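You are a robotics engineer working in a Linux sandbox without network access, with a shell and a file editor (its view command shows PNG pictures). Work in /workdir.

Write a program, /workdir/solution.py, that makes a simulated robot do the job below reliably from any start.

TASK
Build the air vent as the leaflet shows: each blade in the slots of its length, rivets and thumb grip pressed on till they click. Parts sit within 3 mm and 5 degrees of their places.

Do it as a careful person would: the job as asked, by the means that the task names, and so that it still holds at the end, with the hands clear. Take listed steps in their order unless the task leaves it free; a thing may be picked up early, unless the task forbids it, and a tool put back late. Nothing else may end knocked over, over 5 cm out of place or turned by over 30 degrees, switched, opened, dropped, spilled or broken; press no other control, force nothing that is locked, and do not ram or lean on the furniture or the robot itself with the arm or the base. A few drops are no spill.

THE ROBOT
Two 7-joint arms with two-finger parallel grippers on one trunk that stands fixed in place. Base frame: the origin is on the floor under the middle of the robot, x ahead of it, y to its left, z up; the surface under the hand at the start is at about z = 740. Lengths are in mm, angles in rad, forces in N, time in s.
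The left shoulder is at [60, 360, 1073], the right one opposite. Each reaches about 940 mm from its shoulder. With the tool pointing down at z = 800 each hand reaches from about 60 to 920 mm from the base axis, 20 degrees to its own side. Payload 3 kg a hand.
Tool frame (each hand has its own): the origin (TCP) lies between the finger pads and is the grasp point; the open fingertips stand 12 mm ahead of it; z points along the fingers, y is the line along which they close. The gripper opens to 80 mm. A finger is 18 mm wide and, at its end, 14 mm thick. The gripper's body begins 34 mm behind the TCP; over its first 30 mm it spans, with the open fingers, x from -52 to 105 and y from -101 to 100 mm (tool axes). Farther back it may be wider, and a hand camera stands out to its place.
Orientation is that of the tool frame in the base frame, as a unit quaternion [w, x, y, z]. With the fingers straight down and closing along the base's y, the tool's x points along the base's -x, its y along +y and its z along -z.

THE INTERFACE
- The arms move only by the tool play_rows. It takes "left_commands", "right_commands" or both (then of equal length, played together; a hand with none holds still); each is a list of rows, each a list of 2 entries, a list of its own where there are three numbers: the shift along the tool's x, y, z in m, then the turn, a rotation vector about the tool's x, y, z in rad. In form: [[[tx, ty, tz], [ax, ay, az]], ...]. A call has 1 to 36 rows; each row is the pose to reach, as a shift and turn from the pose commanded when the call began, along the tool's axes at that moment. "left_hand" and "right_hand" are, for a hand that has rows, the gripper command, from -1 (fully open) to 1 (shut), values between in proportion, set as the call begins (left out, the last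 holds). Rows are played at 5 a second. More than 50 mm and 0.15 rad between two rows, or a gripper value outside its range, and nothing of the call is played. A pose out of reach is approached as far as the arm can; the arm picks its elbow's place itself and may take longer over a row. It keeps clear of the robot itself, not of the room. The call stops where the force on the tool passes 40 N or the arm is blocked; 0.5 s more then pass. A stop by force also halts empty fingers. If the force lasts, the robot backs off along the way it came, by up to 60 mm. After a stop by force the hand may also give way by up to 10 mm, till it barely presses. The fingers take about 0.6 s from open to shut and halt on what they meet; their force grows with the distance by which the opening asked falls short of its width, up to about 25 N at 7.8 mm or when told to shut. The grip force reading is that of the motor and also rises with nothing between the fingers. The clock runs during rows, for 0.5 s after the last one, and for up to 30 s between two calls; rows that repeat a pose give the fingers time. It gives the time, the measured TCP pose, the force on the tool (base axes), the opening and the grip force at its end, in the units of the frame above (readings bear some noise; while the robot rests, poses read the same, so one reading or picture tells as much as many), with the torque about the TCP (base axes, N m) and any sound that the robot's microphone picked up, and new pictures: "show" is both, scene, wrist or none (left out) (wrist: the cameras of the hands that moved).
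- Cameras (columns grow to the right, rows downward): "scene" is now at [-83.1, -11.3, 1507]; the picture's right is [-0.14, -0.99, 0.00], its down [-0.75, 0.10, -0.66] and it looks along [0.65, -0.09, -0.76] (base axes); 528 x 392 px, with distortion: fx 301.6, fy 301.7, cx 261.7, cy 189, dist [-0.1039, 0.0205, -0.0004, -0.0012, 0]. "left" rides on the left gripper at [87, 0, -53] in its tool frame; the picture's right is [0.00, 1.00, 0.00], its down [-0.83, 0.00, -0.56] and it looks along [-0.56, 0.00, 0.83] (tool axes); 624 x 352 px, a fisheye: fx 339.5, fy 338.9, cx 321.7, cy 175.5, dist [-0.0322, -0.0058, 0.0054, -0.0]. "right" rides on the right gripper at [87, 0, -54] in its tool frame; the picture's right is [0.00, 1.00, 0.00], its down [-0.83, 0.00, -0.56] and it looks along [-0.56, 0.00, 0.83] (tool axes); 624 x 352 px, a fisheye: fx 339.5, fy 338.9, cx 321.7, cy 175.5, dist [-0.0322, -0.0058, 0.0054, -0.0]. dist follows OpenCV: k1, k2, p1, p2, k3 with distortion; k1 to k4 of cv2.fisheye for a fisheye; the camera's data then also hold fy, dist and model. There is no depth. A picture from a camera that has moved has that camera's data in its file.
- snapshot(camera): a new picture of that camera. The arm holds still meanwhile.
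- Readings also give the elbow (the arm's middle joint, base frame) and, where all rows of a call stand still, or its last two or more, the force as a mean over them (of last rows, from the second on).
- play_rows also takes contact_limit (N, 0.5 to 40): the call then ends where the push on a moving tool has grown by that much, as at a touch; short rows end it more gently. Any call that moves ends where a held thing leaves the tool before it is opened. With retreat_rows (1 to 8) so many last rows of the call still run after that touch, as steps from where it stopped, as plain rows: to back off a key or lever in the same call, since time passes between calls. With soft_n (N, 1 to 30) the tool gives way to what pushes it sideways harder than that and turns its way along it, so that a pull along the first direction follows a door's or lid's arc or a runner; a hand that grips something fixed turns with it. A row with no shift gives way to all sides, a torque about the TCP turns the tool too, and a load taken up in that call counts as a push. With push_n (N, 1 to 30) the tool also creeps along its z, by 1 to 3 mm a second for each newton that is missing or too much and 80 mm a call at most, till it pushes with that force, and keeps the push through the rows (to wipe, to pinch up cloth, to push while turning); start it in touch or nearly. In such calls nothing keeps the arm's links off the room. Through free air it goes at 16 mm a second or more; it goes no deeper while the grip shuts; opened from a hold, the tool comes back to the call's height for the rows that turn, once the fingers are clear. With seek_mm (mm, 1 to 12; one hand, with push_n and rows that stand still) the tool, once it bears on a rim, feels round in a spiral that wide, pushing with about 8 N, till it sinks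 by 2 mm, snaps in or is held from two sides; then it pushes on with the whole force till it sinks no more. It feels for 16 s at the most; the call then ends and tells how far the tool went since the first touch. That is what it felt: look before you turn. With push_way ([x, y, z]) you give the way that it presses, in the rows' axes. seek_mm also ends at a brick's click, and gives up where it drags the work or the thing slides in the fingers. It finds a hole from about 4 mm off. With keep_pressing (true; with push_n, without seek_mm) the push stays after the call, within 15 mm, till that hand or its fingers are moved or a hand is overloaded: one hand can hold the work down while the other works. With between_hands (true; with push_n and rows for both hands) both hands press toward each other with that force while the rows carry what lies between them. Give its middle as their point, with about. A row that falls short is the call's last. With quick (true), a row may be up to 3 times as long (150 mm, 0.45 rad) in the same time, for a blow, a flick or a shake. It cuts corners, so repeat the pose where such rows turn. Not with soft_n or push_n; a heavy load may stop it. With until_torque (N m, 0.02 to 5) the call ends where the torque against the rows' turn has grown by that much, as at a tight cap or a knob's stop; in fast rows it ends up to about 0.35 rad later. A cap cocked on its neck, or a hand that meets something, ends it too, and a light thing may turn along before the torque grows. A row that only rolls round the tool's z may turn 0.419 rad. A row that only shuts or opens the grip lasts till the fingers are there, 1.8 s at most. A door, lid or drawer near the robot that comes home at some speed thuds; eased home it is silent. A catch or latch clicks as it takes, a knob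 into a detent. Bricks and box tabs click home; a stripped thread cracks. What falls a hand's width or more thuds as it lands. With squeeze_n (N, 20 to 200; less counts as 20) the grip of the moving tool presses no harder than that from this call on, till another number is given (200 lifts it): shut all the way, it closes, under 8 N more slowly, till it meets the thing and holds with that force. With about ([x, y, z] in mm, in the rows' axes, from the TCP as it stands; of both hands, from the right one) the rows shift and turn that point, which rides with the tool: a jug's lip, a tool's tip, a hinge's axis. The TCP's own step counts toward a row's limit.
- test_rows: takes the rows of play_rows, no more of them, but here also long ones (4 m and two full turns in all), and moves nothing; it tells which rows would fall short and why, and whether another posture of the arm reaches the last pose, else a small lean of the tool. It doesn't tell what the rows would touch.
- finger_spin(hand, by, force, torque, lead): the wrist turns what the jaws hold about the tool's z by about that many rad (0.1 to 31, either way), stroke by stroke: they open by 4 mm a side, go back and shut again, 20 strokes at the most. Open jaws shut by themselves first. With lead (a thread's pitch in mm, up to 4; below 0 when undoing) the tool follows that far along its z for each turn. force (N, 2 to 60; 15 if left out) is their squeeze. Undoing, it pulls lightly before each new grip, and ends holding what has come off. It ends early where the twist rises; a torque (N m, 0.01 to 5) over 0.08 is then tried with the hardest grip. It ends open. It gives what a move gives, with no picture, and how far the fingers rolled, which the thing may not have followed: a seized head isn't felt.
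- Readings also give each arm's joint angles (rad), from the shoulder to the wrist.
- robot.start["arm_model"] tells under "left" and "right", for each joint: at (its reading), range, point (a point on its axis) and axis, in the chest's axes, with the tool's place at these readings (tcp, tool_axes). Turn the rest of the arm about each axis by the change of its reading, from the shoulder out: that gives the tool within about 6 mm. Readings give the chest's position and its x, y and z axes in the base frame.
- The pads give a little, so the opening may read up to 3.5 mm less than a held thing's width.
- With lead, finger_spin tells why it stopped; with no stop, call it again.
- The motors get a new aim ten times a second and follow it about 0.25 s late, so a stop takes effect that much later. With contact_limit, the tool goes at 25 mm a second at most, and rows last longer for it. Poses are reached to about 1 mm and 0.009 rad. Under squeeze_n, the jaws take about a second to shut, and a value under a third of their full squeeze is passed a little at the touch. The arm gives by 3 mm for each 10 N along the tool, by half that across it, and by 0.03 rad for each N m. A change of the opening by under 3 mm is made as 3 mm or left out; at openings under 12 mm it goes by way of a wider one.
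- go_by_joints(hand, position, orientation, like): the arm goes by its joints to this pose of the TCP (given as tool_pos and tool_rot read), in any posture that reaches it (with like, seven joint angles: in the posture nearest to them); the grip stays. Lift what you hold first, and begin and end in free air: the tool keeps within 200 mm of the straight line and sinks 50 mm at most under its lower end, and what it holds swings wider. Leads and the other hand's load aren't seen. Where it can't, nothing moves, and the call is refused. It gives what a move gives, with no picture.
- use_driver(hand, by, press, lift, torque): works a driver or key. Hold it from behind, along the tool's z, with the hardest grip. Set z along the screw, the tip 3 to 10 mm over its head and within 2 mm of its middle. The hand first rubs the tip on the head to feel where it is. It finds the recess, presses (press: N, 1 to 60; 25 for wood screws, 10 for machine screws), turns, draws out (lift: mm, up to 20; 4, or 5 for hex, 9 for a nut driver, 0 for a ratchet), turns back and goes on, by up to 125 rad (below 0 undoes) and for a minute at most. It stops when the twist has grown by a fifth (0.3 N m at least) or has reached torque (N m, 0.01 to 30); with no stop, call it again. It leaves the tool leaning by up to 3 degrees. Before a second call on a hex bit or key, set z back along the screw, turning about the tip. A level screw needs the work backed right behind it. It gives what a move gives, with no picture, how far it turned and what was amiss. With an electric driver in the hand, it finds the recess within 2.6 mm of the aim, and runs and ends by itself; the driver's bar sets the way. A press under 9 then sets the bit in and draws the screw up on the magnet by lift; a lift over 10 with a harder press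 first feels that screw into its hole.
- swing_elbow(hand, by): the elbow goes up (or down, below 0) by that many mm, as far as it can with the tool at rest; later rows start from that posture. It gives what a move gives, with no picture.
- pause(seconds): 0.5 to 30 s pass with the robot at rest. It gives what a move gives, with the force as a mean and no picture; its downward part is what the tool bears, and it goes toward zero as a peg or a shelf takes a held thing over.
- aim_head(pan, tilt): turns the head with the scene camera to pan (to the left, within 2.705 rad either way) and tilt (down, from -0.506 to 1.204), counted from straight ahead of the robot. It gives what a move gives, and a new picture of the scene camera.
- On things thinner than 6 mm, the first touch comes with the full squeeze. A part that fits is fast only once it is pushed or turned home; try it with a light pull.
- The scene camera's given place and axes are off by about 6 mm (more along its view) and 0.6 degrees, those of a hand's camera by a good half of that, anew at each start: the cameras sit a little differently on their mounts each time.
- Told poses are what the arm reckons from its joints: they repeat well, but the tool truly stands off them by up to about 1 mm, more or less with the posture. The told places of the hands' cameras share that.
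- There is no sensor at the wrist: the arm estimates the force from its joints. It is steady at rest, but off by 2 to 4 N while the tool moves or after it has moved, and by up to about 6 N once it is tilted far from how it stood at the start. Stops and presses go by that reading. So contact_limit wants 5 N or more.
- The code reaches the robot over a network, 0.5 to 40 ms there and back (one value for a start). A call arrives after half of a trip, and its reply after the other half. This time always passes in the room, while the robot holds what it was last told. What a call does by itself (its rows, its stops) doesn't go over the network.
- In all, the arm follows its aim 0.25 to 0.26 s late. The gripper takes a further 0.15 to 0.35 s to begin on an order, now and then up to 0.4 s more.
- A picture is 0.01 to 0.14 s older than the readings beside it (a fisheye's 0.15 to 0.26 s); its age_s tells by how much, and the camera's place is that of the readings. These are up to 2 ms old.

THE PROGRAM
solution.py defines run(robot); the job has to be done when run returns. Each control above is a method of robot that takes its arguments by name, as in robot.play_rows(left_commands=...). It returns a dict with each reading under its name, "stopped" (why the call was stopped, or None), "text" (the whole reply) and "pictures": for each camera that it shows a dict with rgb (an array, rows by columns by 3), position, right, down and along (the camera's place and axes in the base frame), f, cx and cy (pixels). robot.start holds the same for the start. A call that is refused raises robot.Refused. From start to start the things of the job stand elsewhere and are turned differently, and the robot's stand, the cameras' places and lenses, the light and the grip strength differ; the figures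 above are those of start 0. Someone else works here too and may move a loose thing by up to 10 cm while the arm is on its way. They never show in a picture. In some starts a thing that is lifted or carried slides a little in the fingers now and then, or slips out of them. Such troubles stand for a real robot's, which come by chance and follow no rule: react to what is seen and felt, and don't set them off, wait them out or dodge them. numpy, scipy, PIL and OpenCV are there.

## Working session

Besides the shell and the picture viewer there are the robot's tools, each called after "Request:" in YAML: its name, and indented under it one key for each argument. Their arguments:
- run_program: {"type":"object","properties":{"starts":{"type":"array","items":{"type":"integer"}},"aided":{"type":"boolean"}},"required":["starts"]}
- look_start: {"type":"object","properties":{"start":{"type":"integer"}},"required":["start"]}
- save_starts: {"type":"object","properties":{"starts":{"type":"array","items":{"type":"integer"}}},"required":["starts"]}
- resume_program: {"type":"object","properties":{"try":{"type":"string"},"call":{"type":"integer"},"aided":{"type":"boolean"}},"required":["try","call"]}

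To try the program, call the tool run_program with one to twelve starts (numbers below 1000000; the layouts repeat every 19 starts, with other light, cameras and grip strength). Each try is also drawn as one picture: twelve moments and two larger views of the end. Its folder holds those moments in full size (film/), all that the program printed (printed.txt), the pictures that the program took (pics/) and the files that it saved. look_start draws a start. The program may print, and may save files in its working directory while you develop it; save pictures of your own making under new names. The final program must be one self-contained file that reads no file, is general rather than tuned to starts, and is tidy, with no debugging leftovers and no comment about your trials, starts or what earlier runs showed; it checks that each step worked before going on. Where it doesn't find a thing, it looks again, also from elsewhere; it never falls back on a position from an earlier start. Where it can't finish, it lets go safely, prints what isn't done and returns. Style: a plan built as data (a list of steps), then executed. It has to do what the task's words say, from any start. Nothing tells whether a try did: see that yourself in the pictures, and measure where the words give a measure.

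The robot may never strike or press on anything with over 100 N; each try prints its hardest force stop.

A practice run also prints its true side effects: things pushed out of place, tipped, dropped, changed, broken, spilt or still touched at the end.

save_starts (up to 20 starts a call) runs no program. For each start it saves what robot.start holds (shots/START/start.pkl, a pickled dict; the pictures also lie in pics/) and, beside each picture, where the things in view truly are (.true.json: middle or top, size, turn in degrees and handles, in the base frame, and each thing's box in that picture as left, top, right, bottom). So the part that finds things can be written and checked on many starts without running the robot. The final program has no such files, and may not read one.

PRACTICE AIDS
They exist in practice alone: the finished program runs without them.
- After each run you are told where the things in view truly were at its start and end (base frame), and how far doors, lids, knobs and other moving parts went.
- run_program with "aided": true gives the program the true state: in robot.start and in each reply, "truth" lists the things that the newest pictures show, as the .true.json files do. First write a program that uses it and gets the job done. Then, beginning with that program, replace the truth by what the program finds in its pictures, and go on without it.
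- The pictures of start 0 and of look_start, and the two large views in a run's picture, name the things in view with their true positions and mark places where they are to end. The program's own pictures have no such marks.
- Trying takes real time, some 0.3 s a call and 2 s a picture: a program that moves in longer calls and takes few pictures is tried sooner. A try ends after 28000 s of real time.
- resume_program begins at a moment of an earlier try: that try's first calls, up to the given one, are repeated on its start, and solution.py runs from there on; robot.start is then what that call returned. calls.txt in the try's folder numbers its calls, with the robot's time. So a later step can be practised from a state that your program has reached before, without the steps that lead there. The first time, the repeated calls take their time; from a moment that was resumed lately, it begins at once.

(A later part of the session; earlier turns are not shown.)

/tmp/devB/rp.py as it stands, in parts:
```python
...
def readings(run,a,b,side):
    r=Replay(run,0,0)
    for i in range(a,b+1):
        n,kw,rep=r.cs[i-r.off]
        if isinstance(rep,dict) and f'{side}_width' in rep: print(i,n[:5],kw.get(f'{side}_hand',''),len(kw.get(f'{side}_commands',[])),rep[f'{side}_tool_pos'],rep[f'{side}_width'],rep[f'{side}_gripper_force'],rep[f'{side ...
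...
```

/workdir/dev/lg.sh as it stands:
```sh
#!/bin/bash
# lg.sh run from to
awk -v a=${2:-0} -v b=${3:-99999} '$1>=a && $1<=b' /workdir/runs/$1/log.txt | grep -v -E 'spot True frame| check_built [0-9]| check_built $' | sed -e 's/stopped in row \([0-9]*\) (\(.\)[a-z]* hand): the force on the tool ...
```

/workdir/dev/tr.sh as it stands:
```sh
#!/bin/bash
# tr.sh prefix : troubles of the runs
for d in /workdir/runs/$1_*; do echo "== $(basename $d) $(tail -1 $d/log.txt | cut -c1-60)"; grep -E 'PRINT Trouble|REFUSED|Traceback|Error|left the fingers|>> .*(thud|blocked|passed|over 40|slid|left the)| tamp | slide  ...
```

Request:
run_program:
  starts: [209,210,211,212,213,214,215,216,217,218,219,220]

```text
start 209: the program ran to its end; ended at 1416 s after 730 calls; force stops 0; side effects: none; picture: runs/036_start209/film.png
truly, at the start (base frame, mm): vent frame middle [598.0, -62.0, 750.0], turned -80.0 degrees; black vent blade middle [530.0, 190.0, 758.0], turned -112.0 degrees; black vent blade middle [458.0, 219.0, 758.0], turned -112.0 degrees; black vent blade middle [579.0, 170.0, 758.0], turned -112.0 degrees; silver vent blade middle [506.0, 199.0, 760.0], turned -112.0 degrees; black vent blade middle [434.0, 229.0, 758.0], turned -112.0 degrees; black vent blade middle [555.0, 180.0, 758.0], turned -112.0 degrees; black vent blade middle [482.0, 209.0, 758.0], turned -112.0 degrees; keeper rail middle [324.0, -350.0, 744.0], turned 171.0 degrees; keeper rail middle [578.0, -278.0, 744.0], turned 126.0 degrees; push rivet middle [781.0, -373.0, 746.0], turned 31.0 degrees; push rivet middle [506.0, -379.0, 746.0], turned 79.0 degrees; push rivet middle [722.0, -284.0, 746.0], turned -70.0 degrees; push rivet middle [427.0,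 -264.0, 746.0], turned -108.0 degrees; red thumb grip middle [407.0, -90.0, 746.0], turned 100.0 degrees; blade rack middle [506.0, 199.0, 748.0], turned -112.0 degrees
truly, at the end (base frame, mm): vent frame middle [608.0, -59.0, 750.0], turned -79.0 degrees; black vent blade middle [548.0, -71.0, 752.0], turned -79.0 degrees; black vent blade middle [568.0, -67.0, 752.0], turned -79.0 degrees; black vent blade middle [588.0, -63.0, 752.0], turned -79.0 degrees; silver vent blade middle [608.0, -59.0, 754.0], turned -79.0 degrees; black vent blade middle [627.0, -56.0, 752.0], turned -79.0 degrees; black vent blade middle [647.0, -52.0, 752.0], turned -79.0 degrees; black vent blade middle [667.0, -48.0, 752.0], turned -79.0 degrees; keeper rail middle [623.0, -139.0, 759.0], turned 89.0 degrees; keeper rail middle [593.0, 20.0, 759.0], turned 112.0 degrees; push rivet middle [547.0, -138.0, 761.0], turned -90.0 degrees; push rivet middle [698.0, -140.0, 761.0], turned -30.0 degrees; push rivet middle [523.0, -8.0, 761.0], turned -65.0 degrees; push rivet middle [663.0, 48.0, 761.0], turned -73.0 degrees; red thumb grip middle [608.0, -59.0, 763.0], turned 101.0 degrees

start 210: the program ran to its end; ended at 1499 s after 766 calls; force stops 0; side effects: none; picture: runs/036_start210/film.png
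truly, at the start (base frame, mm): vent frame middle [494.0, 15.0, 750.0], turned -1.0 degrees; black vent blade middle [570.0, 246.0, 758.0], turned -102.0 degrees; black vent blade middle [494.0, 263.0, 758.0], turned -102.0 degrees; black vent blade middle [621.0, 235.0, 758.0], turned -102.0 degrees; silver vent blade middle [545.0, 252.0, 760.0], turned -102.0 degrees; black vent blade middle [469.0, 268.0, 758.0], turned -102.0 degrees; black vent blade middle [596.0, 240.0, 758.0], turned -102.0 degrees; black vent blade middle [519.0, 257.0, 758.0], turned -102.0 degrees; keeper rail middle [572.0, -134.0, 744.0], turned -113.0 degrees; keeper rail middle [537.0, -249.0, 744.0], turned -104.0 degrees; push rivet middle [468.0, -376.0, 746.0], turned -122.0 degrees; push rivet middle [699.0, 17.0, 746.0], turned -139.0 degrees; push rivet middle [689.0, -147.0, 746.0], turned 100.0 degrees; push rivet middle [431.0, -164.0, 746.0], turned -22.0 degrees; red thumb grip middle [680.0, -216.0, 746.0], turned -60.0 degrees; blade rack middle [545.0, 252.0, 748.0], turned -102.0 degrees
truly, at the end (base frame, mm): vent frame middle [496.0, 21.0, 750.0], turned 0.0 degrees; black vent blade middle [496.0, -39.0, 752.0], turned 180.0 degrees; black vent blade middle [496.0, -19.0, 752.0], turned 180.0 degrees; black vent blade middle [496.0, 1.0, 752.0], turned 180.0 degrees; silver vent blade middle [496.0, 21.0, 754.0], turned 180.0 degrees; black vent blade middle [496.0, 41.0, 752.0], turned 180.0 degrees; black vent blade middle [496.0, 61.0, 752.0], turned 180.0 degrees; black vent blade middle [496.0, 81.0, 752.0], turned 180.0 degrees; keeper rail middle [415.0, 22.0, 759.0], turned -169.0 degrees; keeper rail middle [577.0, 21.0, 759.0], turned -11.0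 degrees; push rivet middle [562.0, -53.0, 761.0], turned -80.0 degrees; push rivet middle [429.0, -52.0, 761.0], turned -121.0 degrees; push rivet middle [592.0, 95.0, 761.0], turned 56.0 degrees; push rivet middle [400.0, 96.0, 761.0], turned -88.0 degrees; red thumb grip middle [496.0, 21.0, 763.0], turned 0.0 degrees

start 211: the program ran to its end; ended at 1476 s after 769 calls; force stops 0; side effects: none; picture: runs/036_start211/film.png
truly, at the start (base frame, mm): vent frame middle [690.0, -69.0, 750.0], turned -90.0 degrees; black vent blade middle [656.0, 216.0, 758.0], turned -89.0 degrees; black vent blade middle [578.0, 214.0, 758.0], turned -89.0 degrees; black vent blade middle [708.0, 217.0, 758.0], turned -89.0 degrees; silver vent blade middle [630.0, 216.0, 760.0], turned -89.0 degrees; black vent blade middle [552.0, 214.0, 758.0], turned -89.0 degrees; black vent blade middle [682.0, 217.0, 758.0], turned -89.0 degrees; black vent blade middle [604.0, 215.0, 758.0], turned -89.0 degrees; keeper rail middle [562.0, -283.0, 744.0], turned -176.0 degrees; keeper rail middle [629.0, -477.0, 744.0], turned 132.0 degrees; push rivet middle [695.0, -233.0, 746.0], turned 98.0 degrees; push rivet middle [934.0, -408.0, 746.0], turned 74.0 degrees; push rivet middle [392.0, -261.0, 746.0], turned 39.0 degrees; push rivet middle [559.0, -73.0, 746.0], turned 66.0 degrees; red thumb grip middle [694.0, -289.0, 746.0], turned 40.0 degrees; rivet stand middle [720.0, -370.0, 750.0], turned -90.0 degrees
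truly, at the end (base frame, mm): vent frame middle [700.0, -73.0, 750.0], turned -101.0 degrees; black vent blade middle [642.0, -61.0, 752.0], turned -101.0 degrees; black vent blade middle [661.0, -66.0, 752.0], turned -101.0 degrees; black vent blade middle [681.0, -69.0, 752.0], turned -101.0 degrees; silver vent blade middle [700.0, -73.0, 754.0], turned -101.0 degrees; black vent blade middle [720.0, -77.0, 752.0], turned -101.0 degrees; black vent blade middle [739.0, -80.0, 752.0], turned 79.0 degrees; black vent blade middle [759.0, -84.0, 752.0], turned -101.0 degrees; keeper rail middle [716.0, 7.0, 759.0], turned 90.0 degrees; keeper rail middle [685.0, -152.0, 759.0], turned -112.0 degrees; push rivet middle [640.0, 6.0, 761.0], turned -87.0 degrees; push rivet middle [615.0, -124.0, 761.0], turned -87.0 degrees; push rivet middle [755.0, -181.0, 761.0], turned 165.0 degrees; push rivet middle [791.0, 7.0, 761.0], turned 2.0 degrees; red thumb grip middle [700.0, -73.0, 763.0], turned 79.0 degrees

start 212: the program ran to its end; ended at 1336 s after 679 calls; force stops 0; side effects: none; picture: runs/036_start212/film.png
truly, at the start (base frame, mm): vent frame middle [418.0, 68.0, 750.0], turned -5.0 degrees; black vent blade middle [616.0, 336.0, 758.0], turned -86.0 degrees; black vent blade middle [538.0, 330.0, 758.0], turned -86.0 degrees; black vent blade middle [668.0, 339.0, 758.0], turned -86.0 degrees; silver vent blade middle [590.0, 334.0, 760.0], turned -86.0 degrees; black vent blade middle [512.0, 328.0, 758.0], turned -86.0 degrees; black vent blade middle [642.0, 337.0, 758.0], turned -86.0 degrees; black vent blade middle [564.0, 332.0, 758.0], turned -86.0 degrees; keeper rail middle [340.0, -249.0, 744.0], turned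 -95.0 degrees; keeper rail middle [526.0, -108.0, 744.0], turned 79.0 degrees; push rivet middle [623.0, 34.0, 746.0], turned -157.0 degrees; push rivet middle [790.0, -227.0, 746.0], turned 80.0 degrees; push rivet middle [671.0, -160.0, 746.0], turned 18.0 degrees; push rivet middle [417.0, -161.0, 746.0], turned 38.0 degrees; red thumb grip middle [571.0, -177.0, 746.0], turned -45.0 degrees; rivet stand middle [620.0, -270.0, 750.0], turned -90.0 degrees
truly, at the end (base frame, mm): vent frame middle [420.0, 83.0, 750.0], turned -5.0 degrees; black vent blade middle [415.0, 23.0, 752.0], turned 175.0 degrees; black vent blade middle [416.0, 43.0, 752.0], turned 175.0 degrees; black vent blade middle [418.0, 63.0, 752.0], turned 175.0 degrees; silver vent blade middle [420.0, 84.0, 754.0], turned 175.0 degrees; black vent blade middle [422.0, 103.0, 752.0], turned -5.0 degrees; black vent blade middle [423.0, 123.0, 752.0], turned -5.0 degrees; black vent blade middle [425.0, 143.0, 752.0], turned -5.0 degrees; keeper rail middle [500.0, 76.0, 759.0], turned -16.0 degrees; keeper rail middle [339.0, 90.0, 759.0], turned 7.0 degrees; push rivet middle [330.0, 165.0, 761.0], turned 120.0 degrees; push rivet middle [479.0, 4.0, 761.0], turned -76.0 degrees; push rivet middle [521.0, 149.0, 761.0], turned -66.0 degrees; push rivet middle [347.0, 15.0, 761.0], turned 118.0 degrees; red thumb grip middle [420.0, 84.0, 763.0], turned -5.0 degrees

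start 213: the program ran to its end; ended at 1329 s after 736 calls; force stops 0; side effects: none; picture: runs/036_start213/film.png
truly, at the start (base frame, mm): vent frame middle [577.0, 116.0, 750.0], turned 142.0 degrees; black vent blade middle [584.0, 376.0, 758.0], turned -102.0 degrees; black vent blade middle [508.0, 393.0, 758.0], turned -102.0 degrees; black vent blade middle [635.0, 365.0, 758.0], turned -102.0 degrees; silver vent blade middle [559.0, 382.0, 760.0], turned -102.0 degrees; black vent blade middle [482.0, 398.0, 758.0], turned -102.0 degrees; black vent blade middle [610.0, 371.0, 758.0], turned -102.0 degrees; black vent blade middle [533.0, 387.0, 758.0], turned -102.0 degrees; keeper rail middle [577.0, -102.0, 744.0], turned -47.0 degrees; keeper rail middle [344.0, -100.0, 744.0], turned -26.0 degrees; push rivet middle [635.0, -292.0, 746.0], turned -127.0 degrees; push rivet middle [676.0, -81.0, 746.0], turned 162.0 degrees; push rivet middle [519.0, -210.0, 746.0], turned -71.0 degrees; push rivet middle [780.0, -238.0, 746.0], turned -111.0 degrees; red thumb grip middle [458.0, -73.0, 746.0], turned 143.0 degrees; rivet stand middle [620.0, -220.0, 750.0], turned -90.0 degrees
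truly, at the end (base frame, mm): vent frame middle [574.0, 112.0, 750.0], turned 143.0 degrees; black vent blade middle [610.0, 160.0, 752.0], turned -37.0 degrees; black vent blade middle [598.0, 144.0, 752.0], turned -37.0 degrees; black vent blade middle [586.0, 128.0, 752.0], turned -37.0 degrees; silver vent blade middle [574.0, 112.0, 754.0], turned -37.0 degrees; black vent blade middle [562.0, 96.0, 752.0], turned -37.0 degrees; black vent blade middle [549.0, 80.0, 752.0], turned -37.0 degrees; black vent blade middle [537.0, 64.0, 752.0], turned -37.0 degrees; keeper rail middle [638.0, 62.0, 759.0], turned -26.0 degrees; keeper rail middle [509.0, 160.0, 759.0], turned -49.0 degrees; push rivet middle [453.0, 111.0, 761.0], turned -86.0 degrees; push rivet middle [605.0, -5.0, 761.0], turned -77.0 degrees; push rivet middle [566.0, 211.0, 761.0], turned -25.0 degrees; push rivet middle [671.0, 131.0, 761.0], turned -48.0 degrees; red thumb grip middle [574.0, 112.0, 763.0], turned 143.0 degrees

start 214: the program ran to its end; ended at 1416 s after 725 calls; force stops 0; side effects: none; picture: runs/036_start214/film.png
truly, at the start (base frame, mm): vent frame middle [580.0, 20.0, 750.0], turned -90.0 degrees; black vent blade middle [503.0, 292.0, 758.0], turned -86.0 degrees; black vent blade middle [425.0, 287.0, 758.0], turned -86.0 degrees; black vent blade middle [555.0, 296.0, 758.0], turned -86.0 degrees; silver vent blade middle [477.0, 290.0, 760.0], turned -86.0 degrees; black vent blade middle [399.0, 285.0, 758.0], turned -86.0 degrees; black vent blade middle [529.0, 294.0, 758.0], turned -86.0 degrees; black vent blade middle [451.0, 289.0, 758.0], turned -86.0 degrees; keeper rail middle [372.0, -48.0, 744.0], turned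 -114.0 degrees; keeper rail middle [561.0, -166.0, 744.0], turned 81.0 degrees; push rivet middle [639.0, -232.0, 746.0], turned 169.0 degrees; push rivet middle [707.0, 35.0, 746.0], turned 151.0 degrees; push rivet middle [416.0, -227.0, 746.0], turned -86.0 degrees; push rivet middle [748.0, -237.0, 746.0], turned 44.0 degrees; red thumb grip middle [469.0, -237.0, 746.0], turned 8.0 degrees; blade rack middle [477.0, 290.0, 748.0], turned -86.0 degrees
truly, at the end (base frame, mm): vent frame middle [588.0, 22.0, 750.0], turned -90.0 degrees; black vent blade middle [529.0, 22.0, 752.0], turned -90.0 degrees; black vent blade middle [548.0, 22.0, 752.0], turned -90.0 degrees; black vent blade middle [568.0, 22.0, 752.0], turned -90.0 degrees; silver vent blade middle [589.0, 23.0, 754.0], turned -90.0 degrees; black vent blade middle [608.0, 22.0, 752.0], turned -90.0 degrees; black vent blade middle [628.0, 22.0, 752.0], turned -90.0 degrees; black vent blade middle [648.0, 23.0, 752.0], turned -90.0 degrees; keeper rail middle [588.0, -59.0, 759.0], turned -101.0 degrees; keeper rail middle [588.0, 103.0, 759.0], turned 101.0 degrees; push rivet middle [514.0, 88.0, 761.0], turned 81.0 degrees; push rivet middle [662.0, 118.0, 761.0], turned 94.0 degrees; push rivet middle [662.0, -73.0, 761.0], turned 84.0 degrees; push rivet middle [514.0, -44.0, 761.0], turned -89.0 degrees; red thumb grip middle [589.0, 23.0, 763.0], turned -90.0 degrees

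start 215: the program ran to its end; ended at 1480 s after 777 calls; force stops 0; side effects: none; picture: runs/036_start215/film.png
truly, at the start (base frame, mm): vent frame middle [529.0, -41.0, 750.0], turned 2.0 degrees; black vent blade middle [624.0, 202.0, 758.0], turned -106.0 degrees; black vent blade middle [549.0, 223.0, 758.0], turned -106.0 degrees; black vent blade middle [674.0, 188.0, 758.0], turned -106.0 degrees; silver vent blade middle [599.0, 209.0, 760.0], turned -106.0 degrees; black vent blade middle [523.0, 230.0, 758.0], turned -106.0 degrees; black vent blade middle [649.0, 195.0, 758.0], turned -106.0 degrees; black vent blade middle [574.0, 216.0, 758.0], turned -106.0 degrees; keeper rail middle [502.0, -254.0, 744.0], turned -82.0 degrees; keeper rail middle [798.0, -328.0, 744.0], turned 8.0 degrees; push rivet middle [445.0, -414.0, 746.0], turned -54.0 degrees; push rivet middle [400.0, -181.0, 746.0], turned -154.0 degrees; push rivet middle [686.0, -140.0, 746.0], turned 63.0 degrees; push rivet middle [671.0, -214.0, 746.0], turned -170.0 degrees; red thumb grip middle [331.0, -255.0, 746.0], turned 168.0 degrees; blade rack middle [599.0, 209.0, 748.0], turned -106.0 degrees
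truly, at the end (base frame, mm): vent frame middle [529.0, -33.0, 750.0], turned 2.0 degrees; black vent blade middle [531.0, -92.0, 752.0], turned -178.0 degrees; black vent blade middle [531.0, -72.0, 752.0], turned -178.0 degrees; black vent blade middle [530.0, -53.0, 752.0], turned 2.0 degrees; silver vent blade middle [529.0, -32.0, 754.0], turned -178.0 degrees; black vent blade middle [528.0, -12.0, 752.0], turned -178.0 degrees; black vent blade middle [527.0, 8.0, 752.0], turned 2.0 degrees; black vent blade middle [526.0, 27.0, 752.0], turned -178.0 degrees; keeper rail middle [448.0, -36.0, 759.0], turned 14.0 degrees; keeper rail middle [610.0, -30.0, 759.0], turned -9.0 degrees; push rivet middle [598.0, -104.0, 761.0], turned -97.0 degrees; push rivet middle [430.0, 38.0, 761.0], turned 108.0 degrees; push rivet middle [622.0, 45.0, 761.0], turned -114.0 degrees; push rivet middle [466.0, -109.0, 761.0], turned -106.0 degrees; red thumb grip middle [529.0, -32.0, 763.0], turned -178.0 degrees

start 216: the program ran to its end; ended at 1270 s after 689 calls; force stops 0; side effects: none; picture: runs/036_start216/film.png
truly, at the start (base frame, mm): vent frame middle [461.0, -17.0, 750.0], turned 169.0 degrees; black vent blade middle [611.0, 217.0, 758.0], turned -117.0 degrees; black vent blade middle [541.0, 252.0, 758.0], turned -117.0 degrees; black vent blade middle [657.0, 194.0, 758.0], turned -117.0 degrees; silver vent blade middle [587.0, 229.0, 760.0], turned -117.0 degrees; black vent blade middle [518.0, 264.0, 758.0], turned -117.0 degrees; black vent blade middle [634.0, 205.0, 758.0], turned -117.0 degrees; black vent blade middle [564.0, 240.0, 758.0], turned -117.0 degrees; keeper rail middle [379.0, -172.0, 744.0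], turned -88.0 degrees; keeper rail middle [328.0, -338.0, 744.0], turned 46.0 degrees; push rivet middle [636.0, -109.0, 746.0], turned 124.0 degrees; push rivet middle [504.0, -189.0, 746.0], turned -8.0 degrees; push rivet middle [515.0, -242.0, 746.0], turned -65.0 degrees; push rivet middle [769.0, -337.0, 746.0], turned 11.0 degrees; red thumb grip middle [609.0, -476.0, 746.0], turned -127.0 degrees; blade rack middle [587.0, 229.0, 748.0], turned -117.0 degrees
truly, at the end (base frame, mm): vent frame middle [461.0, -22.0, 750.0], turned 169.0 degrees; black vent blade middle [473.0, 37.0, 752.0], turned -11.0 degrees; black vent blade middle [469.0, 17.0, 752.0], turned -11.0 degrees; black vent blade middle [465.0, -2.0, 752.0], turned -11.0 degrees; silver vent blade middle [462.0, -22.0, 754.0], turned 169.0 degrees; black vent blade middle [458.0, -41.0, 752.0], turned 169.0 degrees; black vent blade middle [454.0, -61.0, 752.0], turned 169.0 degrees; black vent blade middle [450.0, -81.0, 752.0], turned 169.0 degrees; keeper rail middle [541.0, -37.0, 759.0], turned 1.0 degrees; keeper rail middle [382.0, -7.0, 759.0], turned -22.0 degrees; push rivet middle [540.0, 39.0, 761.0], turned 84.0 degrees; push rivet middle [542.0, -112.0, 761.0], turned -112.0 degrees; push rivet middle [353.0, -77.0, 761.0], turned -106.0 degrees; push rivet middle [410.0, 63.0, 761.0], turned -122.0 degrees; red thumb grip middle [462.0, -22.0, 763.0], turned 169.0 degrees

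start 217: the program ran to its end; ended at 1366 s after 699 calls; force stops 0; side effects: none; picture: runs/036_start217/film.png
truly, at the start (base frame, mm): vent frame middle [605.0, -52.0, 750.0], turned -96.0 degrees; black vent blade middle [669.0, 228.0, 758.0], turned -91.0 degrees; black vent blade middle [591.0, 229.0, 758.0], turned -91.0 degrees; black vent blade middle [721.0, 228.0, 758.0], turned -91.0 degrees; silver vent blade middle [643.0, 229.0, 760.0], turned -91.0 degrees; black vent blade middle [565.0, 229.0, 758.0], turned -91.0 degrees; black vent blade middle [695.0, 228.0, 758.0], turned -91.0 degrees; black vent blade middle [617.0, 229.0, 758.0], turned -91.0 degrees; keeper rail middle [435.0, -100.0, 744.0], turned 145.0 degrees; keeper rail middle [360.0, -257.0, 744.0], turned -61.0 degrees; push rivet middle [629.0, -261.0, 746.0], turned 163.0 degrees; push rivet middle [671.0, -439.0, 746.0], turned -166.0 degrees; push rivet middle [698.0, -398.0, 746.0], turned 27.0 degrees; push rivet middle [764.0, -361.0, 746.0], turned -145.0 degrees; red thumb grip middle [529.0, -378.0, 746.0], turned 75.0 degrees; rivet stand middle [620.0, -320.0, 750.0], turned -90.0 degrees
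truly, at the end (base frame, mm): vent frame middle [613.0, -53.0, 750.0], turned -96.0 degrees; black vent blade middle [553.0, -46.0, 752.0], turned -96.0 degrees; black vent blade middle [573.0, -48.0, 752.0], turned -96.0 degrees; black vent blade middle [593.0, -50.0, 752.0], turned -96.0 degrees; silver vent blade middle [613.0, -53.0, 754.0], turned -96.0 degrees; black vent blade middle [632.0, -55.0, 752.0], turned -96.0 degrees; black vent blade middle [652.0, -58.0, 752.0], turned -96.0 degrees; black vent blade middle [672.0, -60.0, 752.0], turned -96.0 degrees; keeper rail middle [622.0, 27.0, 759.0], turned 95.0 degrees; keeper rail middle [604.0, -134.0, 759.0], turned 72.0 degrees; push rivet middle [697.0, 34.0, 761.0], turned -16.0 degrees; push rivet middle [532.0, -111.0, 761.0], turned -99.0 degrees; push rivet middle [676.0, -156.0, 761.0], turned -71.0 degrees; push rivet middle [547.0, 21.0, 761.0], turned -87.0 degrees; red thumb grip middle [613.0, -53.0, 763.0], turned 84.0 degrees

start 218: the program ran to its end; ended at 1507 s after 782 calls; force stops 0; side effects: none; picture: runs/036_start218/film.png
truly, at the start (base frame, mm): vent frame middle [570.0, -4.0, 750.0], turned 152.0 degrees; black vent blade middle [623.0, 241.0, 758.0], turned -110.0 degrees; black vent blade middle [550.0, 268.0, 758.0], turned -110.0 degrees; black vent blade middle [672.0, 223.0, 758.0], turned -110.0 degrees; silver vent blade middle [599.0, 250.0, 760.0], turned -110.0 degrees; black vent blade middle [526.0, 277.0, 758.0], turned -110.0 degrees; black vent blade middle [648.0, 232.0, 758.0], turned -110.0 degrees; black vent blade middle [574.0, 259.0, 758.0], turned -110.0 degrees; keeper rail middle [717.0, -202.0, 744.0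], turned -64.0 degrees; keeper rail middle [439.0, -221.0, 744.0], turned 44.0 degrees; push rivet middle [697.0, -278.0, 746.0], turned 47.0 degrees; push rivet middle [688.0, -399.0, 746.0], turned 19.0 degrees; push rivet middle [851.0, -242.0, 746.0], turned 103.0 degrees; push rivet middle [743.0, -55.0, 746.0], turned 50.0 degrees; red thumb grip middle [917.0, -227.0, 746.0], turned 45.0 degrees; blade rack middle [599.0, 250.0, 748.0], turned -110.0 degrees
truly, at the end (base frame, mm): vent frame middle [566.0, -12.0, 750.0], turned 153.0 degrees; black vent blade middle [593.0, 42.0, 752.0], turned -27.0 degrees; black vent blade middle [584.0, 24.0, 752.0], turned -27.0 degrees; black vent blade middle [575.0, 6.0, 752.0], turned -27.0 degrees; silver vent blade middle [566.0, -12.0, 754.0], turned -27.0 degrees; black vent blade middle [557.0, -30.0, 752.0], turned -27.0 degrees; black vent blade middle [547.0, -47.0, 752.0], turned -27.0 degrees; black vent blade middle [539.0, -65.0, 752.0], turned -27.0 degrees; keeper rail middle [493.0, 25.0, 759.0], turned -38.0 degrees; keeper rail middle [638.0, -48.0, 759.0], turned -15.0 degrees; push rivet middle [540.0, 84.0, 761.0], turned -77.0 degrees; push rivet middle [447.0, -34.0, 761.0], turned 45.0 degrees; push rivet middle [618.0, -121.0, 761.0], turned -86.0 degrees; red thumb grip middle [566.0, -12.0, 763.0], turned 153.0 degrees

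start 219: the program ran to its end; ended at 1509 s after 770 calls; force stops 0; side effects: none; picture: runs/036_start219/film.png
truly, at the start (base frame, mm): vent frame middle [616.0, -72.0, 750.0], turned -96.0 degrees; black vent blade middle [578.0, 203.0, 758.0], turned -60.0 degrees; black vent blade middle [511.0, 164.0, 758.0], turned -60.0 degrees; black vent blade middle [623.0, 229.0, 758.0], turned -60.0 degrees; silver vent blade middle [556.0, 190.0, 760.0], turned -60.0 degrees; black vent blade middle [488.0, 151.0, 758.0], turned -60.0 degrees; black vent blade middle [601.0, 216.0, 758.0], turned -60.0 degrees; black vent blade middle [533.0, 177.0, 758.0], turned -60.0 degrees; keeper rail middle [628.0, -224.0, 744.0], turned -86.0 degrees; keeper rail middle [543.0, -478.0, 744.0], turned 35.0 degrees; push rivet middle [466.0, -154.0, 746.0], turned -55.0 degrees; push rivet middle [406.0, -164.0, 746.0], turned 84.0 degrees; push rivet middle [764.0, -226.0, 746.0], turned -98.0 degrees; push rivet middle [489.0, -319.0, 746.0], turned -128.0 degrees; red thumb grip middle [625.0, -305.0, 746.0], turned 95.0 degrees; blade rack middle [556.0, 190.0, 748.0], turned -60.0 degrees
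truly, at the end (base frame, mm): vent frame middle [627.0, -70.0, 750.0], turned -94.0 degrees; black vent blade middle [567.0, -64.0, 752.0], turned -94.0 degrees; black vent blade middle [587.0, -66.0, 752.0], turned -94.0 degrees; black vent blade middle [607.0, -68.0, 752.0], turned -94.0 degrees; silver vent blade middle [627.0, -70.0, 754.0], turned -94.0 degrees; black vent blade middle [647.0, -71.0, 752.0], turned -94.0 degrees; black vent blade middle [667.0, -72.0, 752.0], turned -94.0 degrees; black vent blade middle [687.0, -74.0, 752.0], turned -94.0 degrees; keeper rail middle [633.0, 12.0, 759.0], turned -83.0 degrees; keeper rail middle [620.0, -150.0, 759.0], turned -105.0 degrees; push rivet middle [708.0, 20.0, 761.0], turned -61.0 degrees; push rivet middle [558.0, 2.0, 761.0], turned 94.0 degrees; push rivet middle [548.0, -130.0, 761.0], turned -114.0 degrees; push rivet middle [693.0, -171.0, 761.0], turned -39.0 degrees; red thumb grip middle [627.0, -70.0, 763.0], turned 86.0 degrees

start 220: the program ran to its end; ended at 1556 s after 813 calls; force stops 0; side effects: none; picture: runs/036_start220/film.png
truly, at the start (base frame, mm): vent frame middle [520.0, 33.0, 750.0], turned 174.0 degrees; black vent blade middle [512.0, 267.0, 758.0], turned -91.0 degrees; black vent blade middle [434.0, 269.0, 758.0], turned -91.0 degrees; black vent blade middle [564.0, 266.0, 758.0], turned -91.0 degrees; silver vent blade middle [486.0, 268.0, 760.0], turned -91.0 degrees; black vent blade middle [408.0, 270.0, 758.0], turned -91.0 degrees; black vent blade middle [538.0, 267.0, 758.0], turned -91.0 degrees; black vent blade middle [460.0, 268.0, 758.0], turned -91.0 degrees; keeper rail middle [391.0, -276.0, 744.0], turned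 14.0 degrees; keeper rail middle [646.0, -169.0, 744.0], turned -95.0 degrees; push rivet middle [482.0, -387.0, 746.0], turned 5.0 degrees; push rivet middle [706.0, 30.0, 746.0], turned -122.0 degrees; push rivet middle [742.0, -309.0, 746.0], turned 45.0 degrees; push rivet middle [659.0, -354.0, 746.0], turned 131.0 degrees; red thumb grip middle [700.0, -25.0, 746.0], turned -171.0 degrees; rivet stand middle [545.0, -360.0, 750.0], turned -89.0 degrees
truly, at the end (base frame, mm): vent frame middle [520.0, 25.0, 750.0], turned 174.0 degrees; black vent blade middle [527.0, 85.0, 752.0], turned -6.0 degrees; black vent blade middle [525.0, 65.0, 752.0], turned -6.0 degrees; black vent blade middle [523.0, 45.0, 752.0], turned -6.0 degrees; silver vent blade middle [521.0, 25.0, 754.0], turned -6.0 degrees; black vent blade middle [518.0, 5.0, 752.0], turned -6.0 degrees; black vent blade middle [516.0, -14.0, 752.0], turned 174.0 degrees; black vent blade middle [513.0, -35.0, 752.0], turned -6.0 degrees; keeper rail middle [439.0, 34.0, 759.0], turned 162.0 degrees; keeper rail middle [601.0, 17.0, 759.0], turned 5.0 degrees; push rivet middle [462.0, 106.0, 761.0], turned -103.0 degrees; push rivet middle [607.0, -59.0, 761.0], turned 76.0 degrees; push rivet middle [594.0, 92.0, 761.0], turned -63.0 degrees; push rivet middle [417.0, -38.0, 761.0], turned -114.0 degrees; red thumb grip middle [520.0, 25.0, 763.0], turned 173.0 degrees
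```

```bash
cd /workdir && dev/tr.sh 036 140; for d in runs/036*; do echo -n "$(basename $d) snaps $(grep -c 'heard: snap' $d/log.txt) presses $(grep -c 'press True' $d/log.txt)/$(grep -c ' press ' $d/log.txt); "; done; echo; grep -h heard runs/036*/log.txt | sed 's/.*heard: \([a-z ,]*\).*/\1/' | sort | uniq -c
```

```text
== 036_start209 730  END real 2095 cpu 311 sim 1416.3
== 036_start210 766  END real 2180 cpu 339 sim 1499.2
459 >> go_by_joints stopped (right hand): the held thing left the tool; the commanded pose is now the measured one [[0.2, -0.9, 1.6], [-2.4,
459 the rivet is no longer held.
461 PRINT The rivet has left the fingers.
== 036_start211 769  END real 2118 cpu 297 sim 1475.7
51 slide frame@(690.0,-68.9,754.0 -90.3) (690.0,-68.9,754.0 -101.7)
182 tamp black 169 mm blade@(710.6,-75.2,754.3 -100.4) black 169 mm blade
554 the rivet is not where it was.
== 036_start212 679  END real 1980 cpu 287 sim 1335.6
== 036_start213 736  END real 1981 cpu 288 sim 1329.3
587 the rivet is not where it was.
== 036_start214 725  END real 2086 cpu 314 sim 1415.7
== 036_start215 777  END real 2143 cpu 303 sim 1480.1
51 slide blade rack@(598.9,208.9,740.0 74.5) (589.3,211.6,740.0 74.5)
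250 tamp black 153 mm blade@(529.2,-56.5,753.4 2.0) black 153 mm blade
387 the keeper rail is not where it was.
== 036_start216 689  END real 1847 cpu 268 sim 1270.0
== 036_start217 699  END real 2046 cpu 321 sim 1366.3
414 REFUSED go_by_joints it found no way there; nothing moved
== 036_start218 782  END real 2114 cpu 329 sim 1506.5
674 drag right cost 3.1 w16 (912.4,-232.5,757.0 22.7) tilt 0.62 thumb grip@(917.3,-227.5,746.5 -134.4)
== 036_start219 770  END real 2224 cpu 372 sim 1509.1
396 >> go_by_joints stopped (right hand): the held thing left the tool; the commanded pose is now the measured one [[1.6, -1.1, 1.7], [0.3, 
396 the left hand was stopped: stopped (right hand): the held thing left the tool; the commanded pose is now the measured one.
398 PRINT The rivet has left the fingers.
== 036_start220 813  END real 2181 cpu 327 sim 1555.9
355 >> play_rows stopped in row 5 (left hand): the held thing left the tool; the commanded pose is now the measured one [[-0.3, 0.2, -0.3], 
355 the keeper rail is no longer held.
356 PRINT The keeper rail has left the fingers.
653 drag right cost 1.0 w24 (481.9,-387.3,754.1 -106.8) tilt 0.00 rivet@(474.9,-388.1,746.5 141.1)
036_start209 snaps 5 presses 5/5; 036_start210 snaps 5 presses 5/5; 036_start211 snaps 5 presses 5/5; 036_start212 snaps 5 presses 5/5; 036_start213 snaps 5 presses 5/5; 036_start214 snaps 5 presses 5/5; 036_start215 snaps 5 presses 5/5; 036_start216 snaps 5 presses 5/5; 036_start217 snaps 5 presses 5/5; 036_start218 snaps 5 presses 5/5; 036_start219 snaps 5 presses 5/5; 036_start220 snaps 5 presses 5/5; 
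     60 snap 
```

View /workdir/runs/036_start218/film.png

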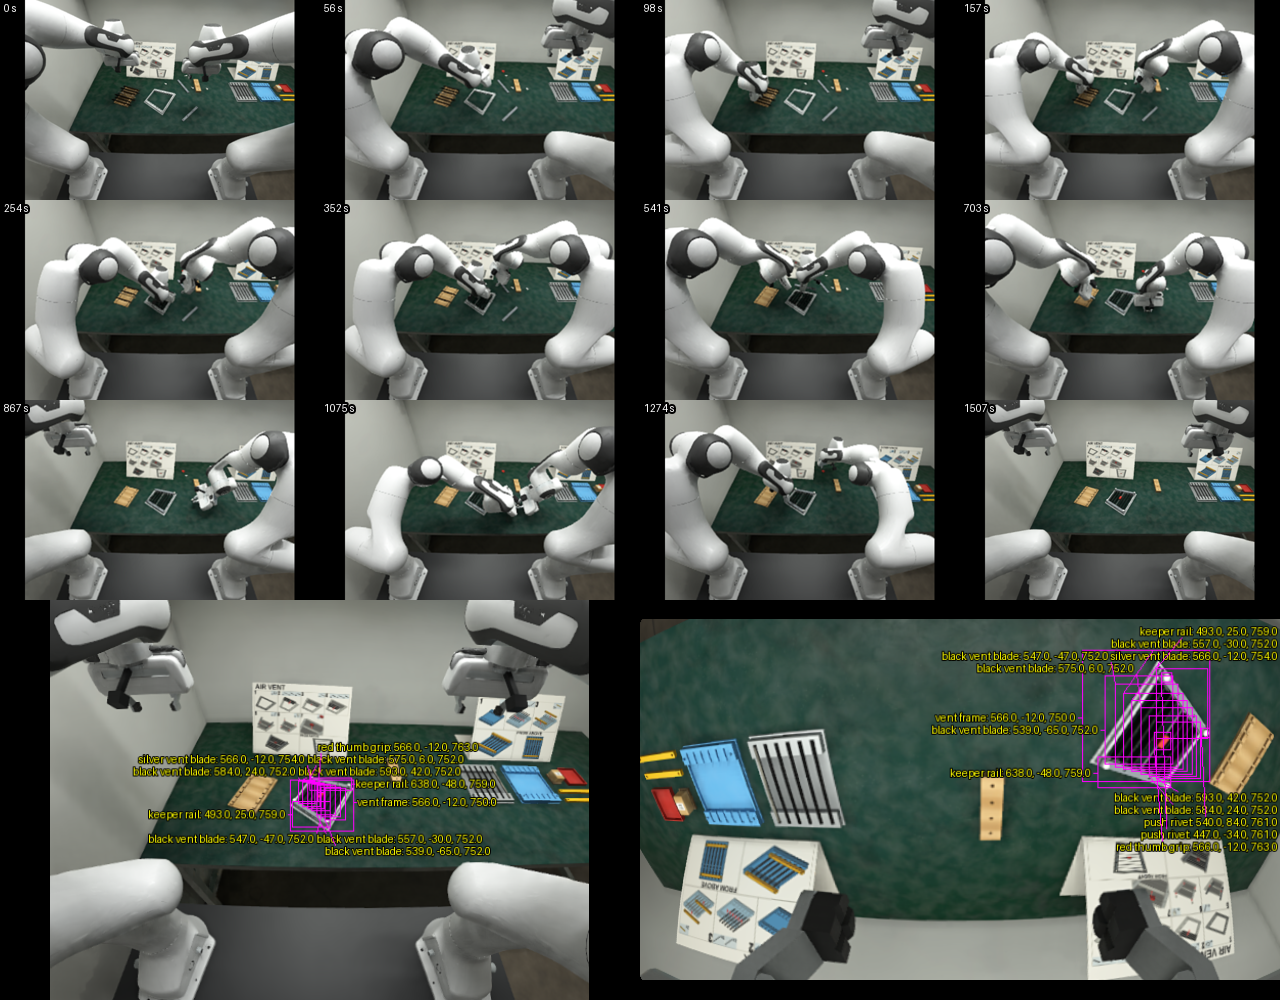

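```bash
cd /workdir && dev/lg.sh 036_start219 380 410 170; dev/lg.sh 036_start220 345 372 170; dev/lg.sh 036_start210 448 472 170; cd dev; python3 - <<'E'
from rp import *
readings('036_start219',390,398,'right'); readings('036_start219',394,398,'left'); readings('036_start220',351,357,'left'); readings('036_start210',455,461,'right')
E
```

```text
382 spot True rivet@(462.3,-147.9,746.5 -144.7) 0.83/189 0.82/189 0.37/184 0.31/98
382 pick right cost 4.1 w5.4 (471.2,-160.4,754.1 -54.7) tilt 0.00 rivet@(462.3,-147.9,746.5 -144.7)
385 spot True rivet@(461.4,-147.1,746.5 -144.1) 0.92/98
390 hand_over right cost 0.0 w5.4 (460.0,-50.0,805.0 -90.0) tilt 0.79 left cost 0.0 w13 (0.0,0.0,9.6 180.0) tilt 0.00
395 gauge_load (459.2,-35.1,809.5 -90.2) slip [ 1.1 0. -0. -0. -1.1 -0. ] 0.98/32
396 >> go_by_joints stopped (right hand): the held thing left the tool; the commanded pose is now the measured one [[1.6, -1.1, 1.7], [0.3, 0.2, -0.4]]
396 TROUBLE in hand_over the left hand was stopped: stopped (right hand): the held thing left the tool; the commanded pose is now the measured one
396 PRINT Trouble: the left hand was stopped: stopped (right hand): the held thing left the tool; the commanded pose is now the measured one.
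396 recover
398 PRINT The rivet has left the fingers.
346 spot True keeper rail@(391.3,-276.2,744.5 103.8) 0.69/558 0.69/558 0.35/558
346 pick left cost 0.2 w16 (391.3,-276.2,757.1 103.8) tilt 0.00 keeper rail@(391.3,-276.2,744.5 103.8)
350 spot True keeper rail@(391.5,-276.0,744.5 103.8) 1.00/217
355 >> play_rows stopped in row 5 (left hand): the held thing left the tool; the commanded pose is now the measured one [[-0.3, 0.2, -0.3], [0.5, -0.1, 0.3]]
355 TROUBLE in pick the keeper rail is no longer held
355 PRINT Trouble: the keeper rail is no longer held.
355 recover
356 PRINT The keeper rail has left the fingers.
371 rummage True keeper rail@(389.1,-277.1,745.2 -77.1) tilt 4 0.72/1168 0.74/1205 0.74/1205 0.69/1123 0.25/1122 0.24/1122
371 pick left cost 0.4 w16 (389.9,-276.9,757.8 -77.1) tilt 0.07 keeper rail@(389.1,-277.1,745.2 -77.1)
449 spot True rivet@(704.3,22.5,746.5 131.2) 0.92/177 0.93/177 0.49/185 0.52/98
449 pick right cost 4.7 w5.4 (692.8,12.4,754.1 -138.8) tilt 0.00 rivet@(704.3,22.5,746.5 131.2)
453 spot True rivet@(703.4,21.5,746.5 131.5) 0.98/95
458 hand_over right cost 0.0 w5.4 (460.0,-200.0,805.0 -90.0) tilt 0.79 left cost 0.0 w13 (0.0,0.0,9.6 180.0) tilt 0.00
459 >> go_by_joints stopped (right hand): the held thing left the tool; the commanded pose is now the measured one [[0.2, -0.9, 1.6], [-2.4, 1.1, 1.5]]
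459 TROUBLE in hand_over the rivet is no longer held
459 PRINT Trouble: the rivet is no longer held.
459 recover
461 PRINT The rivet has left the fingers.
390 play_  9 [470.0, -159.7, 798.9] 3.8 30.8 [1.2, -1.7, -2.6] 696.9
391 go_by  0 [459.7, -50.2, 805.1] 3.8 31.2 [0.4, 0.5, 0.2] 701.0
392 go_by  0 [460.1, -50.1, 804.8] 3.8 31.1 [0.2, 0.2, -0.4] 705.2
393 go_by  0 [459.9, -50.1, 804.8] 3.8 31.5 [0.1, 0.1, -0.4] 706.3
394 pause  0 [460.0, -49.9, 804.9] 3.8 30.9 [0.1, 0.2, -0.3] 707.6
396 go_by  0 [460.3, -50.4, 804.9] 0.0 23.8 [0.3, 0.2, -0.4] 710.5
397 pause  0 [459.7, -50.0, 805.2] 0.0 24.4 [0.0, 0.5, 0.1] 711.5
398 pause  0 [459.7, -50.0, 805.2] 0.0 24.0 [-0.1, 0.4, 0.0] 712.5
394 pause  0 [415.5, 5.4, 894.2] 79.9 0.2 [2.2, 0.1, 2.1] 707.6
396 go_by  0 [426.5, 13.2, 886.5] 79.9 0.1 [1.6, -1.1, 1.7] 710.5
397 pause  0 [426.4, 13.7, 886.9] 79.9 0.0 [1.2, -0.3, 2.7] 711.5
398 pause  0 [426.4, 13.7, 886.9] 79.9 0.0 [1.3, -0.3, 2.7] 712.5
351 play_ 0.35 1 [391.4, -276.1, 802.2] 26.4 0.1 [-3.1, 0.2, 1.3] 622.4
352 play_  11 [391.7, -275.9, 774.1] 26.4 0.0 [-1.2, 0.5, 1.8] 625.1
353 play_  17 [391.2, -276.1, 757.4] 26.4 0.1 [-1.3, -0.8, 2.3] 629.0
354 play_ 1.0 1 [391.2, -276.1, 757.5] 14.9 30.1 [-1.3, -0.5, 2.2] 630.1
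355 play_  9 [390.9, -276.2, 777.8] 0.0 20.8 [-0.3, 0.2, -0.3] 631.3
356 pause  0 [390.9, -276.2, 777.9] 0.0 21.0 [-0.6, -0.1, -0.2] 632.3
357 pause  0 [390.9, -276.2, 777.8] 0.0 20.8 [-0.5, -0.1, -0.3] 633.3
455 play_  11 [691.8, 11.9, 771.5] 17.5 0.0 [0.1, 1.3, -1.4] 836.6
456 play_  17 [692.1, 11.9, 753.6] 17.5 0.0 [1.1, 0.6, 0.0] 840.5
457 play_ 1.0 1 [692.1, 12.0, 753.7] 3.5 31.8 [1.1, 0.6, 0.1] 841.7
458 play_  9 [691.9, 11.7, 799.5] 3.5 31.9 [-0.2, 0.0, -2.1] 844.0
459 go_by  0 [651.9, -26.5, 798.3] 0.0 24.8 [-2.4, 1.1, 1.5] 846.7
460 pause  0 [652.3, -25.6, 797.5] 0.0 24.8 [-1.5, -0.2, 0.4] 847.8
461 pause  0 [652.3, -25.6, 797.4] 0.0 25.3 [-1.5, -0.2, 0.4] 848.8
```

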